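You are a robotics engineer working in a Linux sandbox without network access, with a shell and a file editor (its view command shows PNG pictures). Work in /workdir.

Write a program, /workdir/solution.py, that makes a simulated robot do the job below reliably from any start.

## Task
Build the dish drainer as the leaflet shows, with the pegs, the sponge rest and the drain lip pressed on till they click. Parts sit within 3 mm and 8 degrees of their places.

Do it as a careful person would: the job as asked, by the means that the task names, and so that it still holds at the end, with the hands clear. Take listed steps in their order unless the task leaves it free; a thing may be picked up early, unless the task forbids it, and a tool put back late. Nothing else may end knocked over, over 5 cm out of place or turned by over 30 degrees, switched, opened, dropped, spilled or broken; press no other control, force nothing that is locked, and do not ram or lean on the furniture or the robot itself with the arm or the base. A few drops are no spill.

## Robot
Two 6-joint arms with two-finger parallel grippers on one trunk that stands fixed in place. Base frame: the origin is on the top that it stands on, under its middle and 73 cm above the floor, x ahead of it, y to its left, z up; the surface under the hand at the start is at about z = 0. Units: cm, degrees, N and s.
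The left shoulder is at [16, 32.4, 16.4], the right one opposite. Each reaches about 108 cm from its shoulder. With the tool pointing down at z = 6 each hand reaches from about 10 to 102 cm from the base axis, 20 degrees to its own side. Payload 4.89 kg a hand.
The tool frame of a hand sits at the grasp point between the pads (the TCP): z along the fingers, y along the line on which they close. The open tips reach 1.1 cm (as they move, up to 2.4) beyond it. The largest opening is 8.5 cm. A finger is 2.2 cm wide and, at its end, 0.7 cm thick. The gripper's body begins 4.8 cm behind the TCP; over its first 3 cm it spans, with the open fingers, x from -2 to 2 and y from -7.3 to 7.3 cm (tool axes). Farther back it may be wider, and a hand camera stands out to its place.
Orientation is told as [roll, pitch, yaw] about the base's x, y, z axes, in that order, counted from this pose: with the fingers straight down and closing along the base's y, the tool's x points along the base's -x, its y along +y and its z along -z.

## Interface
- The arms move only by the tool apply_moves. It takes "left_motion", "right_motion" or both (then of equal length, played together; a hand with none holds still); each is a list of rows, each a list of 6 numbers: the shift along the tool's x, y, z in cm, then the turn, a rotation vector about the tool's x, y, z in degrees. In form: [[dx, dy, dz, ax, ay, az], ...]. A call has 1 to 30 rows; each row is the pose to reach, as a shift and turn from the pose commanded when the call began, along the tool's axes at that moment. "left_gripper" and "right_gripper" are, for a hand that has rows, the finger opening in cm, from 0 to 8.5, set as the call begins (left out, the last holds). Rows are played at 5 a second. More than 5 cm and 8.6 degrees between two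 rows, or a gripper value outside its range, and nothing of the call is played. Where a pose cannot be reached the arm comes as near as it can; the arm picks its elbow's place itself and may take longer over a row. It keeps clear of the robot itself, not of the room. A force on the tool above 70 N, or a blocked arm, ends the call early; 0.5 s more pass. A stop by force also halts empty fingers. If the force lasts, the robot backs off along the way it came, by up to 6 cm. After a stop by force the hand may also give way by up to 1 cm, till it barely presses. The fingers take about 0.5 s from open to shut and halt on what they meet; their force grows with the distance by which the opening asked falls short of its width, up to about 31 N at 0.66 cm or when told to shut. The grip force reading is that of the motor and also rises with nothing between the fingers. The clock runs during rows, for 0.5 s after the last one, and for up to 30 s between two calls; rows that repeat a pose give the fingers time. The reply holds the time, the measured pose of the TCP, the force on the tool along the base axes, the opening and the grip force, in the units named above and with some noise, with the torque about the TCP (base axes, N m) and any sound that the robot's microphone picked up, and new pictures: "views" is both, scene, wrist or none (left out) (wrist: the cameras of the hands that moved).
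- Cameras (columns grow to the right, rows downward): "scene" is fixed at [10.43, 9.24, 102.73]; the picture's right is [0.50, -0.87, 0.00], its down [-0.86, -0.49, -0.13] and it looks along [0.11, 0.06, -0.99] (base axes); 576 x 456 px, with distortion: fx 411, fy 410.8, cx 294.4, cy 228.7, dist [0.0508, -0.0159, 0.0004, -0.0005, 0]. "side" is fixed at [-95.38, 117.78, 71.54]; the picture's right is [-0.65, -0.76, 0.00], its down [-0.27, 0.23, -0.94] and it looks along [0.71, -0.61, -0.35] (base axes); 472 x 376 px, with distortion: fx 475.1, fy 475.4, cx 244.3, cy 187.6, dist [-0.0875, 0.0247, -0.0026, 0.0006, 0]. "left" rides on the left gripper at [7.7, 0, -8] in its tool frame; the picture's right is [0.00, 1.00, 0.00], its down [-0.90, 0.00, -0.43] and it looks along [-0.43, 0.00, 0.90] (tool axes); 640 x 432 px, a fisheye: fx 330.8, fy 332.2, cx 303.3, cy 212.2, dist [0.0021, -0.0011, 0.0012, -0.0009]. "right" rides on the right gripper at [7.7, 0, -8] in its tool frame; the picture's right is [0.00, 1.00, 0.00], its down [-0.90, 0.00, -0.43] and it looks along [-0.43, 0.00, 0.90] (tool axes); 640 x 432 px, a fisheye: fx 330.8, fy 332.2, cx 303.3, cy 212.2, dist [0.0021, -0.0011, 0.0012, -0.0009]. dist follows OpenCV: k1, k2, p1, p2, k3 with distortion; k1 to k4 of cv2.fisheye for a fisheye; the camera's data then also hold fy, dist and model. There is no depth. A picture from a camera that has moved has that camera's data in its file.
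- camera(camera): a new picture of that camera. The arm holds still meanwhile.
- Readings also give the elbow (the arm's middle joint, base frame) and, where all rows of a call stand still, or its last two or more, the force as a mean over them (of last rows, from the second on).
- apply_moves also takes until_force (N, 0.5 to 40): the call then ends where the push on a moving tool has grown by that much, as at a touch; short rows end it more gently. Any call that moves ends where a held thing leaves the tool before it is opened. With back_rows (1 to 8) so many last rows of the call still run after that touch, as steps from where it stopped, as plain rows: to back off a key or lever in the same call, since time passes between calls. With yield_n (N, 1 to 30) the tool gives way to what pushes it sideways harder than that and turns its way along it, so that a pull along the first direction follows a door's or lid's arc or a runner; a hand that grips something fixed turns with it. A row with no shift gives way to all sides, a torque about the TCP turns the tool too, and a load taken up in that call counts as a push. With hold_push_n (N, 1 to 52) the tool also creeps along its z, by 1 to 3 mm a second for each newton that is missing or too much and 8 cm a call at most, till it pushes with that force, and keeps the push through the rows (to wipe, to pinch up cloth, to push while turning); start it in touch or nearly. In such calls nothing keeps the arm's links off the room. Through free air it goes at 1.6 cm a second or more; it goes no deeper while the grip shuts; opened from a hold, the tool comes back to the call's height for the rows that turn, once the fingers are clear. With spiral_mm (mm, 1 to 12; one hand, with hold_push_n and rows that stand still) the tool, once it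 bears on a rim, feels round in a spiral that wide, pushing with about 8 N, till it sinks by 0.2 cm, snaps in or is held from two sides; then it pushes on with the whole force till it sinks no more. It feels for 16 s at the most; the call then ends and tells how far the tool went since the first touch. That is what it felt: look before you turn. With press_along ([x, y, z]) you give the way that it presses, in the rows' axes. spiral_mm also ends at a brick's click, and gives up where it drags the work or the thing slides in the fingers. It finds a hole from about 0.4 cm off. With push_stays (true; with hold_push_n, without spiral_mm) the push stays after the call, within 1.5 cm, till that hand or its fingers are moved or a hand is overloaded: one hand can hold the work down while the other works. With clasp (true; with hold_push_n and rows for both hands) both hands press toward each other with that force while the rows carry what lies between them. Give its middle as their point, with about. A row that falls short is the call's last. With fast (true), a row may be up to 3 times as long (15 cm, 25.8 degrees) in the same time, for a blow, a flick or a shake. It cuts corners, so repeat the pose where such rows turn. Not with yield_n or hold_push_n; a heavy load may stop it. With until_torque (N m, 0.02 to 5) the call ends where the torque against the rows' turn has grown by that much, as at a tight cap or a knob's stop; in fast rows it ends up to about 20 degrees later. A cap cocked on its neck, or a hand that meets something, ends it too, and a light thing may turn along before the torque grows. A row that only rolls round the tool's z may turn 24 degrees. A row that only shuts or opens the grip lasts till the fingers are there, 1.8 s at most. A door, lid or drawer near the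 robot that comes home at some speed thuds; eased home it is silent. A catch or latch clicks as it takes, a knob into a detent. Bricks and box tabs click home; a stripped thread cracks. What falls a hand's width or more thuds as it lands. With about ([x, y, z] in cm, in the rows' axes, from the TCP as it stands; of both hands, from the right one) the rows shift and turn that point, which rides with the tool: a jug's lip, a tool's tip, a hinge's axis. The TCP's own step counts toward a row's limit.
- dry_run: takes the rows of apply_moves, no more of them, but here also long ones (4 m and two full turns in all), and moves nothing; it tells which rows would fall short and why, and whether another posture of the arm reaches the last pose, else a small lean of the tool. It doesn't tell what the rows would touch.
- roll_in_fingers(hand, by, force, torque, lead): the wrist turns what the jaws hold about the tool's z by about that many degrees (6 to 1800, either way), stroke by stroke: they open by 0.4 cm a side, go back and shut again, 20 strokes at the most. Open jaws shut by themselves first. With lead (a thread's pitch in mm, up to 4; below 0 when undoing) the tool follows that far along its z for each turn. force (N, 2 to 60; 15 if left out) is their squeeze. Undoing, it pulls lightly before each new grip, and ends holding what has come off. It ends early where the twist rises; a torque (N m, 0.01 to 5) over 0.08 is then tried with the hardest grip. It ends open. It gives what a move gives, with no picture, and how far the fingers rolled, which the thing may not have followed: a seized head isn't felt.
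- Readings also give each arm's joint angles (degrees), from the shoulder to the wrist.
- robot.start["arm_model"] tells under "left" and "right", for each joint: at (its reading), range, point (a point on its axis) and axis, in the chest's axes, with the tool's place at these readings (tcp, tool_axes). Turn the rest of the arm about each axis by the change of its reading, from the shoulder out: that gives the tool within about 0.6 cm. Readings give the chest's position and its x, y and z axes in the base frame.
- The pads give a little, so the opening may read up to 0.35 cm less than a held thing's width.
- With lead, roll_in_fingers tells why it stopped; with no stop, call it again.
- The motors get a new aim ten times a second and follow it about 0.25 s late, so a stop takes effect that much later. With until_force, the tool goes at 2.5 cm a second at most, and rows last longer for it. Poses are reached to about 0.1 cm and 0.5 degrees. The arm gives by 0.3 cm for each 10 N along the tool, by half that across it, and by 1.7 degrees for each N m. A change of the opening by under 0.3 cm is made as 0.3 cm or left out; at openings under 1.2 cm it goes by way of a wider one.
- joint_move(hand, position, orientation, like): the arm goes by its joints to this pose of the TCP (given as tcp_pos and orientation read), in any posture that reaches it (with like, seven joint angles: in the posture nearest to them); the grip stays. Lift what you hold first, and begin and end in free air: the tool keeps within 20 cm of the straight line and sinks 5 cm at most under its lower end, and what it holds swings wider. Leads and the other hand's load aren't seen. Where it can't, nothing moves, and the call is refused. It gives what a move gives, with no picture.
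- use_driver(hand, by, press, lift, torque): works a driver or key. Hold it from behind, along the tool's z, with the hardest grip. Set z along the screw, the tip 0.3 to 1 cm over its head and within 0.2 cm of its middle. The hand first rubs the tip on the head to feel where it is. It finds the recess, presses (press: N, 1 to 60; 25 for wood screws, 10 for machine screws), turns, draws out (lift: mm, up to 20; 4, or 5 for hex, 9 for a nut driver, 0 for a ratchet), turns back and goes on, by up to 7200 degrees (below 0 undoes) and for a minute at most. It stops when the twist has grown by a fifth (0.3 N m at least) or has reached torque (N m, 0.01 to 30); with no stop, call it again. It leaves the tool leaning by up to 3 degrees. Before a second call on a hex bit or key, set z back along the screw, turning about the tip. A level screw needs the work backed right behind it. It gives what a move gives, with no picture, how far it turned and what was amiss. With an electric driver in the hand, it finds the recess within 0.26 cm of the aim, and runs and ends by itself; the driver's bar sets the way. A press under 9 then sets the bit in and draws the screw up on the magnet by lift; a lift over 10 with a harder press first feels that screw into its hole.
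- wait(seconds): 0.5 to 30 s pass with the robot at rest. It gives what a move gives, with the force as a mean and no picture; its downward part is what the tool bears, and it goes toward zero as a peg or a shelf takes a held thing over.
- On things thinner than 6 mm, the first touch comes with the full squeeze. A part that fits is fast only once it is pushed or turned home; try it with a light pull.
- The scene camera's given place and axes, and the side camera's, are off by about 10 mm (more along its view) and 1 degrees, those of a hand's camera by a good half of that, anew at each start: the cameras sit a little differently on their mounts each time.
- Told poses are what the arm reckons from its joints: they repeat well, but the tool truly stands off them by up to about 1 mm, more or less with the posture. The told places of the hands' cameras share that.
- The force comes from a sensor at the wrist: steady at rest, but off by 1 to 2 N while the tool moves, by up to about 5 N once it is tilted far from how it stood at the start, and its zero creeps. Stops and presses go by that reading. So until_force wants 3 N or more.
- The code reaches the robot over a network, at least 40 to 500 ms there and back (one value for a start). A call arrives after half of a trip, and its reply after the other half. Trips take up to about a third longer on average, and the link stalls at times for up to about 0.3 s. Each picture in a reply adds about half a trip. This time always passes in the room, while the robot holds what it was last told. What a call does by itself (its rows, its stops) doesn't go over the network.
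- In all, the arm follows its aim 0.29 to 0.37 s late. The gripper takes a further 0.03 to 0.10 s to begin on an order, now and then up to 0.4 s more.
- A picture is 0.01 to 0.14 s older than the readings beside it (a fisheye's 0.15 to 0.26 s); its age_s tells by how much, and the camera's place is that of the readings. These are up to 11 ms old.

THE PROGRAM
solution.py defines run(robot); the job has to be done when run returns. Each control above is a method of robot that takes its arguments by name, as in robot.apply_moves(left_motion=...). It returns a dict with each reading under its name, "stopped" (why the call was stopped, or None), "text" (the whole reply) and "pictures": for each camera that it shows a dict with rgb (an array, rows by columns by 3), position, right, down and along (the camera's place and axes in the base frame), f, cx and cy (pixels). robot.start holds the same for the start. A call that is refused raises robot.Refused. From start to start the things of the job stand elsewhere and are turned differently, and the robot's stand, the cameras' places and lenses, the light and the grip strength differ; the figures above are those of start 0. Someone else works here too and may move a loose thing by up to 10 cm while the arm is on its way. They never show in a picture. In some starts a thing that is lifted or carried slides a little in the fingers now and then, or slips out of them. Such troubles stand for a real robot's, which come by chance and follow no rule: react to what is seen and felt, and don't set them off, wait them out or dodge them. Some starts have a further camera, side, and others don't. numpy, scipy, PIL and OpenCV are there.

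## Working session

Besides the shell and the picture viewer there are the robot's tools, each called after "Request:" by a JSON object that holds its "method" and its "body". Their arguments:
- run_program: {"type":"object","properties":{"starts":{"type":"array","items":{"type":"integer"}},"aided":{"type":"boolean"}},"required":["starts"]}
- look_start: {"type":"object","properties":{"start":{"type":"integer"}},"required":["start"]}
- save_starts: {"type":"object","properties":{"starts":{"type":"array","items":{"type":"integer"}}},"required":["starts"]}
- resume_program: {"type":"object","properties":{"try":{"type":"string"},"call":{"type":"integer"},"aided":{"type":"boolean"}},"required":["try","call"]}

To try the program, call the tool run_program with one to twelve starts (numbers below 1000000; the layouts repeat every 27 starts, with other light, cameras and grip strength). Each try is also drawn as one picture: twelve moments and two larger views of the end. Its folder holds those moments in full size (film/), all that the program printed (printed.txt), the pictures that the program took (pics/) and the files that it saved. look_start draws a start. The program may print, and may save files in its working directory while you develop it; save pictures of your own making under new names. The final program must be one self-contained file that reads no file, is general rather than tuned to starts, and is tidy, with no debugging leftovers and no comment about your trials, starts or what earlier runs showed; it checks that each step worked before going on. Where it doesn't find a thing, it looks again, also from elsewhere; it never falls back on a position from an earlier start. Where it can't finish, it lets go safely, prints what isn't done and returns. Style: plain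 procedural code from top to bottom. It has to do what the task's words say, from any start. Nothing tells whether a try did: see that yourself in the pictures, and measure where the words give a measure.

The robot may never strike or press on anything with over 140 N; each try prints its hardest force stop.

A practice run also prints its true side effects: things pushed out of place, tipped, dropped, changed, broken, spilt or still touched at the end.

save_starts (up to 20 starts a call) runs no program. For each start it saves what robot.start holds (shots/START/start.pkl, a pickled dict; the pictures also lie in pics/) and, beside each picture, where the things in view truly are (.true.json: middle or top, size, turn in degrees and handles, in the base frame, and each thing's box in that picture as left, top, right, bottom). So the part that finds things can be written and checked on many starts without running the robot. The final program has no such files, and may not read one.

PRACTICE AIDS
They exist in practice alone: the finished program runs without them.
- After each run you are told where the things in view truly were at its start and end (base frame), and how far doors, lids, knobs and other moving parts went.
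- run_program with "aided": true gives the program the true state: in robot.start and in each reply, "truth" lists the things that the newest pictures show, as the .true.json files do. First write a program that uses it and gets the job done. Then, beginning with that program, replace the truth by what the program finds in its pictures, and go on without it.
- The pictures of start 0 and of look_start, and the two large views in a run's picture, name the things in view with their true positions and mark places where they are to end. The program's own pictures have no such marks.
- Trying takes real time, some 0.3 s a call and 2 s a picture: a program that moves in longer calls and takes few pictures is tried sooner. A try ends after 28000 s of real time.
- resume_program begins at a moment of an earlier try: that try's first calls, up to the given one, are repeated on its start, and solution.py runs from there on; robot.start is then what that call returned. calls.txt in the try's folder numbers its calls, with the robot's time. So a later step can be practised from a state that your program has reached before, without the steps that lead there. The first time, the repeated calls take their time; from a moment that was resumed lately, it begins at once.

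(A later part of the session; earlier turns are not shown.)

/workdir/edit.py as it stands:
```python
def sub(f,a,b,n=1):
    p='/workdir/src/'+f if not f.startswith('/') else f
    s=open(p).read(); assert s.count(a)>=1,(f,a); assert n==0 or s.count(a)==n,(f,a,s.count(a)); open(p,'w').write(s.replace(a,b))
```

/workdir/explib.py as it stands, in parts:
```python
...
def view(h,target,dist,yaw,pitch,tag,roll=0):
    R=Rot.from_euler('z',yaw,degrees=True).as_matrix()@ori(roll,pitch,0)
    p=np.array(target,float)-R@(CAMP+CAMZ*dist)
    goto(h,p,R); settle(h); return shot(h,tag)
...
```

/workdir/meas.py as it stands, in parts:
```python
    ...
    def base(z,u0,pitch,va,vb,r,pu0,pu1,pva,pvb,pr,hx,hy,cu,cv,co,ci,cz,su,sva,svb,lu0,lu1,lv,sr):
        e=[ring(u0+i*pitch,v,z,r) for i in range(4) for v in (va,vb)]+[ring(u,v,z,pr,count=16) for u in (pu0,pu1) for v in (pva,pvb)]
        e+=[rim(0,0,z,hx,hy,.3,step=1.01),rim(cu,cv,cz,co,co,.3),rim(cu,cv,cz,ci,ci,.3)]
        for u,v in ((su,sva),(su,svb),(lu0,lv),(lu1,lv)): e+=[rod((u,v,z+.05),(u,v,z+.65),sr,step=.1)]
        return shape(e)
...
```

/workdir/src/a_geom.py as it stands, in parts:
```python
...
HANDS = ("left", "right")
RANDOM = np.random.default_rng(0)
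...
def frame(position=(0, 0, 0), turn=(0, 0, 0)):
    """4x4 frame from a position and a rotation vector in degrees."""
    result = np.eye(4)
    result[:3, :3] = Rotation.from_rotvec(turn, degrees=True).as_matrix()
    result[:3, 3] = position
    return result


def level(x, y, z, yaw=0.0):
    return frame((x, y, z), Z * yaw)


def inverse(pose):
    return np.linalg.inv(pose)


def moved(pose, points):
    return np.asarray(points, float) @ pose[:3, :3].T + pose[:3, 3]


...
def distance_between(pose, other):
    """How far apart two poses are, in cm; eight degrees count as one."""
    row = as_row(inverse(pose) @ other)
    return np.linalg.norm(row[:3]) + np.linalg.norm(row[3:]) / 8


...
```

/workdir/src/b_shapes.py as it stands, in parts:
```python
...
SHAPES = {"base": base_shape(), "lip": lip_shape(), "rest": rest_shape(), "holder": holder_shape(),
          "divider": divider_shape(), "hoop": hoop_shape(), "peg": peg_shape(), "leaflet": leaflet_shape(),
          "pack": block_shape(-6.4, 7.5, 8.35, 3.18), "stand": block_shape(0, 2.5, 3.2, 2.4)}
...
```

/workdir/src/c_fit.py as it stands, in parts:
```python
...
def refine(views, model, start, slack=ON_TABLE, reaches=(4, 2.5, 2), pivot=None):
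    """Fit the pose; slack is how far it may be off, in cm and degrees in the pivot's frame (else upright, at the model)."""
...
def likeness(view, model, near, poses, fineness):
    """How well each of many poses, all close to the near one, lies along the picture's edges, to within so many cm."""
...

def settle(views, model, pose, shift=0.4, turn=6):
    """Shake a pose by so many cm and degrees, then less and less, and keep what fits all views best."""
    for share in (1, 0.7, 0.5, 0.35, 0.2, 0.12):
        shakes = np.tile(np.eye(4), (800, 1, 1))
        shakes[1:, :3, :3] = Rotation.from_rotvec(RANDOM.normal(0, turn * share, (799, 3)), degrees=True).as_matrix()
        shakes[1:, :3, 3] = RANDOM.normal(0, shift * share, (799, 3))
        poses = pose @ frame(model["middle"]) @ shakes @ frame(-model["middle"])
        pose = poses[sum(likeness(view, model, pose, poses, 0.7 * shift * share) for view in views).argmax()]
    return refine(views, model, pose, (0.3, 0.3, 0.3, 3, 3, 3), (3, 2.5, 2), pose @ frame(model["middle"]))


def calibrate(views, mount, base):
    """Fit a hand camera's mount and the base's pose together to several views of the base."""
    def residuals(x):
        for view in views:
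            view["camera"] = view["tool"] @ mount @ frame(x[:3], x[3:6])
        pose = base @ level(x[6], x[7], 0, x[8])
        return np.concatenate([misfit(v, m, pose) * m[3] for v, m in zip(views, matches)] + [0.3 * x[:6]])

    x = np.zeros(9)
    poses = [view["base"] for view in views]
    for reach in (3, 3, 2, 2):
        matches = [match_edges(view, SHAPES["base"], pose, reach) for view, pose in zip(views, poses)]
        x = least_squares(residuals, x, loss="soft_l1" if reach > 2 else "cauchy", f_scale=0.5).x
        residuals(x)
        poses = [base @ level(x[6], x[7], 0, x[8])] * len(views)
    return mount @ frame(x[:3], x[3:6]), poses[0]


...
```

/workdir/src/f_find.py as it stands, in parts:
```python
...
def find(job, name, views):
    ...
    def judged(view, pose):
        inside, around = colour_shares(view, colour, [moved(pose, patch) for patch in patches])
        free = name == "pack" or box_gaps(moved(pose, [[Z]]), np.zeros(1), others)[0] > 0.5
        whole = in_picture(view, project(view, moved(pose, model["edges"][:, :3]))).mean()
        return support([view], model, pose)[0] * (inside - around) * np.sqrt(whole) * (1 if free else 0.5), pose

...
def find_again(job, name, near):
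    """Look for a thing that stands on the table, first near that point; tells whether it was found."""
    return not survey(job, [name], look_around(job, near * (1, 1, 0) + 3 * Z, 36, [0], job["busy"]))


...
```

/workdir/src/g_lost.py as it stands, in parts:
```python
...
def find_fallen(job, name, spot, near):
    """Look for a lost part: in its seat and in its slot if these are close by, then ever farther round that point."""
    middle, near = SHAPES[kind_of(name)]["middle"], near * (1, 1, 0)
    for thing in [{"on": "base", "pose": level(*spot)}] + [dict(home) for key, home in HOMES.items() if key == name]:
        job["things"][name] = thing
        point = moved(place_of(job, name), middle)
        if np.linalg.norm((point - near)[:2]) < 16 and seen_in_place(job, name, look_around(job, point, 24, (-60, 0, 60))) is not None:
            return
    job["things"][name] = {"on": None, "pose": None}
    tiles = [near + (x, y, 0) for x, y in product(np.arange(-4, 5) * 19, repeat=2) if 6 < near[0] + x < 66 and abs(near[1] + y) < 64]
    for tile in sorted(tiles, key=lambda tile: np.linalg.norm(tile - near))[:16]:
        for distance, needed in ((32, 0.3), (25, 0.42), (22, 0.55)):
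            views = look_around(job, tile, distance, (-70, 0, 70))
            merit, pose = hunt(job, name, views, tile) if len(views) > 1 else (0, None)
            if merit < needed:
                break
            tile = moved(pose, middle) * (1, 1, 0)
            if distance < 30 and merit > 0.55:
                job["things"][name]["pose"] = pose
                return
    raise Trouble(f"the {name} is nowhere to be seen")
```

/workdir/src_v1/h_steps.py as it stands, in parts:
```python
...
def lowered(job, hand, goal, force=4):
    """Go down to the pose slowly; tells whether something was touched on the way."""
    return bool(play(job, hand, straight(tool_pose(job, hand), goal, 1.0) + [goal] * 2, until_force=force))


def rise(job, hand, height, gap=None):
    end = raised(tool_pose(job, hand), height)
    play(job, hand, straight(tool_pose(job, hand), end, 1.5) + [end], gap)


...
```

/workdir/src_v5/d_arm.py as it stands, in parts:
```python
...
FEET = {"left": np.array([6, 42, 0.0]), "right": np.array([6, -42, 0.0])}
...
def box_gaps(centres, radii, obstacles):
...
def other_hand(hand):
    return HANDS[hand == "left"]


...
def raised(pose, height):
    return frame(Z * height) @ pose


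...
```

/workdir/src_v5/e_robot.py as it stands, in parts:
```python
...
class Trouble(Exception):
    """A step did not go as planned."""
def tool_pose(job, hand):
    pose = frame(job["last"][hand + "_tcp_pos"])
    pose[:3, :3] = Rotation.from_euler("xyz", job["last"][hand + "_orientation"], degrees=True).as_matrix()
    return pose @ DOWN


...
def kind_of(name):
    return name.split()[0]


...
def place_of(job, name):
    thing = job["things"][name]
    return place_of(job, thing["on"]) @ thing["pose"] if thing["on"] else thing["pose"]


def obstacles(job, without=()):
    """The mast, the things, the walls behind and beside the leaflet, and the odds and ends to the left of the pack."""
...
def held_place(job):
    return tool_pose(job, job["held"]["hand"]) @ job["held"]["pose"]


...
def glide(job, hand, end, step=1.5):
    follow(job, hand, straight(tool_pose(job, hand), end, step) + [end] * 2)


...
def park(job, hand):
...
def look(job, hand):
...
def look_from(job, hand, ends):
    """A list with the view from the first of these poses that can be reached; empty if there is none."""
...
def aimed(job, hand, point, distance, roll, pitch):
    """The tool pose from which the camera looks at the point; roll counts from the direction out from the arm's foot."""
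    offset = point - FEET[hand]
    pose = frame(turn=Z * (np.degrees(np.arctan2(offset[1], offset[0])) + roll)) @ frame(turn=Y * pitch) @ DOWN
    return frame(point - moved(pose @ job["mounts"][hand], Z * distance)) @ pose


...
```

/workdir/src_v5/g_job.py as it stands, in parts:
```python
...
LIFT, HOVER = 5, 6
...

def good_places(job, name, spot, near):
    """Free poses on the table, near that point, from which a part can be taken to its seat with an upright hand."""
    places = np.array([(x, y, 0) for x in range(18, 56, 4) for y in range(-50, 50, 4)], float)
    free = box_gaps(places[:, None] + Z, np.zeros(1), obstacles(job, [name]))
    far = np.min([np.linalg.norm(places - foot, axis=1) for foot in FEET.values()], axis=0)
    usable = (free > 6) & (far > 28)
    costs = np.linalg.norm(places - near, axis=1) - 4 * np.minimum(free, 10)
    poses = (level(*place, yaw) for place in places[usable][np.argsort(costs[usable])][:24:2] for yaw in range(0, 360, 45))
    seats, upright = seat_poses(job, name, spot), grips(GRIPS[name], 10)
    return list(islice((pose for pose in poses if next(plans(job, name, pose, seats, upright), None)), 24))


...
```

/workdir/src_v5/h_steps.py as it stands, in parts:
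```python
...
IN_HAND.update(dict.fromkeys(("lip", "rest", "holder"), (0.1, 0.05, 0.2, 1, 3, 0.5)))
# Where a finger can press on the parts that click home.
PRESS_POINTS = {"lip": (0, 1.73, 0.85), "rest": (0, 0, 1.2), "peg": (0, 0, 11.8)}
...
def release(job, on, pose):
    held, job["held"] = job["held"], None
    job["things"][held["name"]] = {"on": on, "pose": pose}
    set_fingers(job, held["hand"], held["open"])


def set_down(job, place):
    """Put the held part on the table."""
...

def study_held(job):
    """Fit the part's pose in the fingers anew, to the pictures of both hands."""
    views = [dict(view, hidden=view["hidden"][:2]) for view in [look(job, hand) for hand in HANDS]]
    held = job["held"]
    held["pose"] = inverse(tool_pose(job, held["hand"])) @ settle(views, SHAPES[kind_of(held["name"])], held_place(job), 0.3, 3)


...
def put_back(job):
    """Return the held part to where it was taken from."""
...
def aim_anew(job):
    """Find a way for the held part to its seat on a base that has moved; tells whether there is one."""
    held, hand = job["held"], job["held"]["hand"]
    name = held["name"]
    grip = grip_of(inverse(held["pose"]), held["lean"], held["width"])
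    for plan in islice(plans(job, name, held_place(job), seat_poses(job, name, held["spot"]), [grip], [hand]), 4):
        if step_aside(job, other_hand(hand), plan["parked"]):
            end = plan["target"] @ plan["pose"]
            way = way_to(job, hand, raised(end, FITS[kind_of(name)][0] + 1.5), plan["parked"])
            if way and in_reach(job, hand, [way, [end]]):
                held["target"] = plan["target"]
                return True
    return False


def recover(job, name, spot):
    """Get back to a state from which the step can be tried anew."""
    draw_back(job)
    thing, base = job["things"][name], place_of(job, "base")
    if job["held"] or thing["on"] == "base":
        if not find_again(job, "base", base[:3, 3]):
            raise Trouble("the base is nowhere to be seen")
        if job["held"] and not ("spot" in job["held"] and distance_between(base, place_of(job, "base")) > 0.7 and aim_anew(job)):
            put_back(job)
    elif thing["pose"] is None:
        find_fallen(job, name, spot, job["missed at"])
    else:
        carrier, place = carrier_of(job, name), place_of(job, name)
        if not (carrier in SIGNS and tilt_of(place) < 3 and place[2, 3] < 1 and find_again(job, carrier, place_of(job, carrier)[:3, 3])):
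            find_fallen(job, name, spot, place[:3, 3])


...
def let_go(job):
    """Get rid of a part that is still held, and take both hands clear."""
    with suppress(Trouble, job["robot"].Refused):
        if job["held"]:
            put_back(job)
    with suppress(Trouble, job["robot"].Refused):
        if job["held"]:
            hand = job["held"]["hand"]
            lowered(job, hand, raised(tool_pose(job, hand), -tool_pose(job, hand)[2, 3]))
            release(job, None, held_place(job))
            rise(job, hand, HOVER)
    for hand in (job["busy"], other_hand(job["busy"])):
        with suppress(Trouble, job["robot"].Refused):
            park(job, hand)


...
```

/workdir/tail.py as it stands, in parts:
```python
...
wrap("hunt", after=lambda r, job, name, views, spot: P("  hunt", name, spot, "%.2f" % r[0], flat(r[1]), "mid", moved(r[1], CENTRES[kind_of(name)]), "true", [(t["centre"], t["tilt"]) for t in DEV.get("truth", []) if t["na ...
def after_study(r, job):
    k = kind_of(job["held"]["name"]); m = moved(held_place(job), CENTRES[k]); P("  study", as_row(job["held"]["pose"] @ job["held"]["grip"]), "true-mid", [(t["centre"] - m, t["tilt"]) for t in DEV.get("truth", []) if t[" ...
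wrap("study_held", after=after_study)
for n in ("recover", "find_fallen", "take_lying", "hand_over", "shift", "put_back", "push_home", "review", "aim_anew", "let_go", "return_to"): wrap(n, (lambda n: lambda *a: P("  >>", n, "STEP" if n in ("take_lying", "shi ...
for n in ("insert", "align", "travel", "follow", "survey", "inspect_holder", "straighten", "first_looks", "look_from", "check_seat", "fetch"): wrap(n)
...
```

View /workdir/v/a.png

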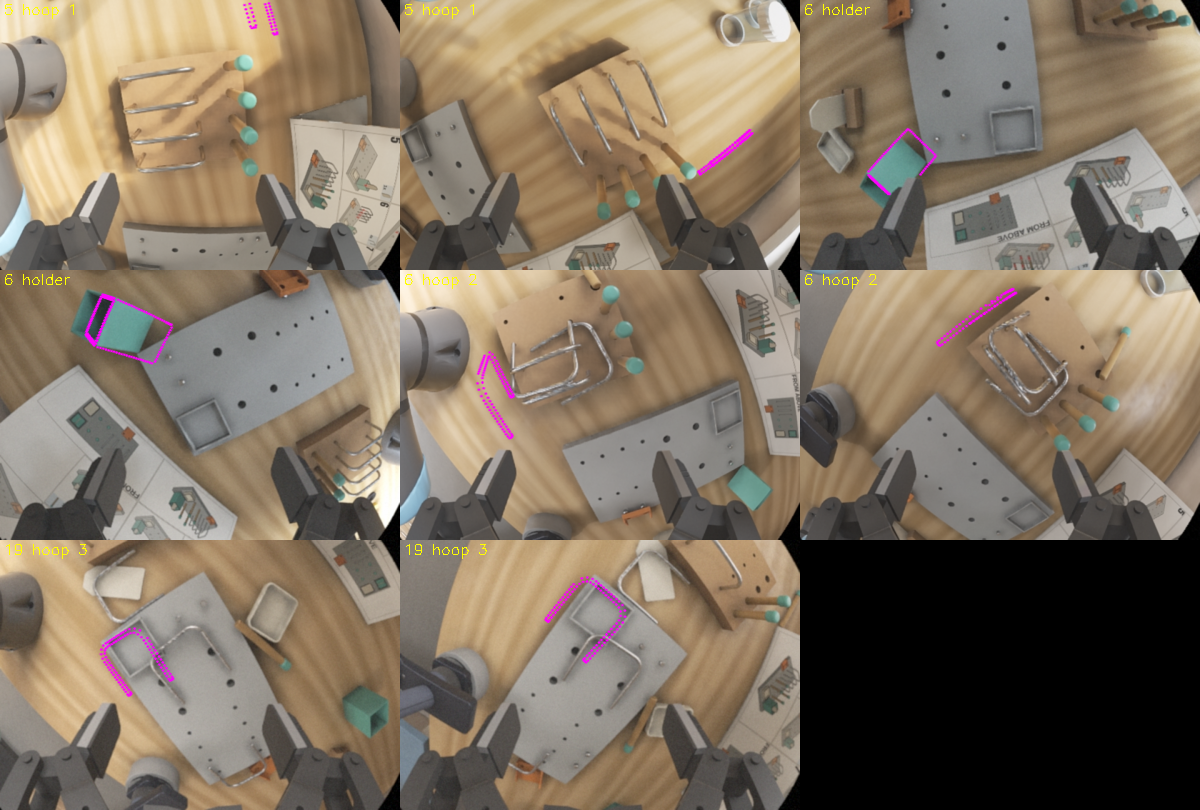

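```bash
cd /workdir && python - <<'E'
from edit import sub
sub('g_lost.py','((32, 0.3), (25, 0.42), (22, 0.55))','((32, 0.3), (25, 0.38), (22, 0.46))')
sub('g_lost.py','''            if distance < 30 and merit > 0.55:
''','''            if distance == 22 or distance == 25 and merit > 0.55:
''')
s=open('src/c_fit.py').read()
a=s.index('def settle('); b=s.index('def calibrate(')
s=s[:a]+'''def settle(views, model, pose, slack=(0.4, 0.4, 0.4, 6, 6, 6), pivot=None):
    """Shake a pose by its slack about the pivot (else its middle), then less and less, and keep what fits all views best."""
    def centre():
        return pose @ frame(model["middle"]) if pivot is None else pivot

    for share in (1, 0.7, 0.5, 0.35, 0.2, 0.12):
        shakes, rows = np.tile(np.eye(4), (800, 1, 1)), RANDOM.normal(0, share, (799, 6)) * slack
        shakes[1:, :3, :3], shakes[1:, :3, 3] = Rotation.from_rotvec(rows[:, 3:], degrees=True).as_matrix(), rows[:, :3]
        poses = centre() @ shakes @ inverse(centre()) @ pose
        pose = poses[sum(likeness(view, model, pose, poses, 0.7 * slack[0] * share) for view in views).argmax()]
    return refine(views, model, pose, np.multiply(slack, 0.6), (3, 2.5, 2), centre())


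'''+s[b:]
open('src/c_fit.py','w').write(s)
sub('h_steps.py','''# Where a finger can press''','''# The same where it is seen from the side: in a grip that only lifts it, and in one that is to seat it.
LIFTED, PINCHED = (0.3, 0.05, 0.3, 3, 3, 2), (0.4, 0.01, 0.4, 0.4, 5, 0.2)
# Where a finger can press''')
sub('h_steps.py','''def study_held(job):
    """Fit the part's pose in the fingers anew, to the pictures of both hands."""
    views = [dict(view, hidden=view["hidden"][:2]) for view in [look(job, hand) for hand in HANDS]]
    held = job["held"]
    held["pose"] = inverse(tool_pose(job, held["hand"])) @ settle(views, SHAPES[kind_of(held["name"])], held_place(job), 0.3, 3)
''','''def study_held(job, slack):
    """Fit the part's pose in the fingers anew, to the pictures of both hands."""
    views = [dict(view, hidden=view["hidden"][:2]) for view in [look(job, hand) for hand in HANDS]]
    model, tool = SHAPES[kind_of(job["held"]["name"])], tool_pose(job, job["held"]["hand"])
    job["held"]["pose"] = inverse(tool) @ settle(views, model, held_place(job), slack, tool)


def show_held(job):
    """Hold the part up and let the other hand's camera see from the side how it sits in the fingers."""
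    hand, other = job["held"]["hand"], other_hand(job["held"]["hand"])
    park(job, hand)
    middle, across = moved(held_place(job), SHAPES[kind_of(job["held"]["name"])]["middle"]), tool_pose(job, hand)[:3, 1]
    ends = [aimed(job, other, middle, distance, roll, pitch) for distance in (22, 28) for roll in range(-60, 61, 20) for pitch in (-45, -25)]
    if other in job["hands"] and look_from(job, other, sorted(ends, key=lambda end: -abs(across @ (end @ job["mounts"][other])[:3, 2]))):
        study_held(job, PINCHED)
''')
sub('h_steps.py','''        study_held(job)
        glide(job, taker,''','''        study_held(job, LIFTED)
        glide(job, taker,''')
sub('h_steps.py','''    study_held(job)
    if not step_aside''','''    study_held(job, PINCHED)
    if not step_aside''')
sub('h_steps.py','''    """Find a way for the held part to its seat on a base that has moved; tells whether there is one."""
    held, hand = job["held"], job["held"]["hand"]
''','''    """Find a way to its seat for the part as it is held now; tells whether there is one."""
    show_held(job)
    held, hand = job["held"], job["held"]["hand"]
''')
sub('h_steps.py','''    thing, base = job["things"][name], place_of(job, "base")
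    if job["held"] or thing["on"] == "base":
        if not find_again(job, "base", base[:3, 3]):
            raise Trouble("the base is nowhere to be seen")
        if job["held"] and not ("spot" in job["held"] and distance_between(base, place_of(job, "base")) > 0.7 and aim_anew(job)):
            put_back(job)
''','''    thing, held = job["things"][name], job["held"]
    if held or thing["on"] == "base":
        if not find_again(job, "base", place_of(job, "base")[:3, 3]):
            raise Trouble("the base is nowhere to be seen")
        if held:
            held["retry"] = "spot" in held and not held.get("retry")
            if not (held["retry"] and aim_anew(job)):
                put_back(job)
''')
sub('g_job.py','''def good_places(job, name, spot, near):
    """Free poses on the table, near that point, from which a part can be taken to its seat with an upright hand."""
    places = np.array([(x, y, 0) for x in range(18, 56, 4) for y in range(-50, 50, 4)], float)
    free = box_gaps(places[:, None] + Z, np.zeros(1), obstacles(job, [name]))
    far = np.min([np.linalg.norm(places - foot, axis=1) for foot in FEET.values()], axis=0)
    usable = (free > 6) & (far > 28)
    costs = np.linalg.norm(places - near, axis=1) - 4 * np.minimum(free, 10)
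    poses = (level(*place, yaw) for place in places[usable][np.argsort(costs[usable])][:24:2] for yaw in range(0, 360, 45))
''','''def free_places(job, name, near):
    """Places on the table with room around them, the roomier and nearer ones first."""
    places = np.array([(x, y, 0) for x in range(18, 56, 4) for y in range(-50, 50, 4)], float)
    free = box_gaps(places[:, None] + Z, 0, obstacles(job, [name]))
    far = np.min([np.linalg.norm(places - foot, axis=1) for foot in FEET.values()], axis=0)
    usable = (free > 6) & (far > 28)
    costs = np.linalg.norm(places - near, axis=1) - 4 * np.minimum(free, 10)
    return places[usable][np.argsort(costs[usable])][:24:2]


def good_places(job, name, spot, near):
    """Free poses on the table, near that point, from which a part can be taken to its seat with an upright hand."""
    poses = (level(*place, yaw) for place in free_places(job, name, near) for yaw in range(0, 360, 45))
''')
sub('h_steps.py','''    with suppress(Trouble, job["robot"].Refused):
        if job["held"]:
            hand = job["held"]["hand"]
            lowered(job, hand, raised(tool_pose(job, hand), -tool_pose(job, hand)[2, 3]))
            release(job, None, held_place(job))
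            rise(job, hand, HOVER)
''','''    for place in free_places(job, job["held"]["name"], held_place(job)[:3, 3]) if job["held"] else ():
        with suppress(Trouble, job["robot"].Refused):
            if job["held"]:
                part, points = held_place(job), SHAPES[kind_of(job["held"]["name"])]["edges"][:, :3]
                set_down(job, frame(place - (*part[:2, 3], moved(part, points)[:, 2].min())) @ part)
''')
sub('h_steps.py','''    """Get rid of a part that is still held, and take both hands clear."""''','''    """Return a part that is still held, or else put it on a free place, and take both hands clear."""''')
E
sed -i 's/def after_study(r, job):/def after_study(r, job, *a):/; s/"aim_anew", "let_go"/"aim_anew", "show_held", "let_go"/' tail.py; sed -i 's/np.zeros(1), others)/0, others)/' src/f_find.py; python mk.py
```

```text
(no output)
```

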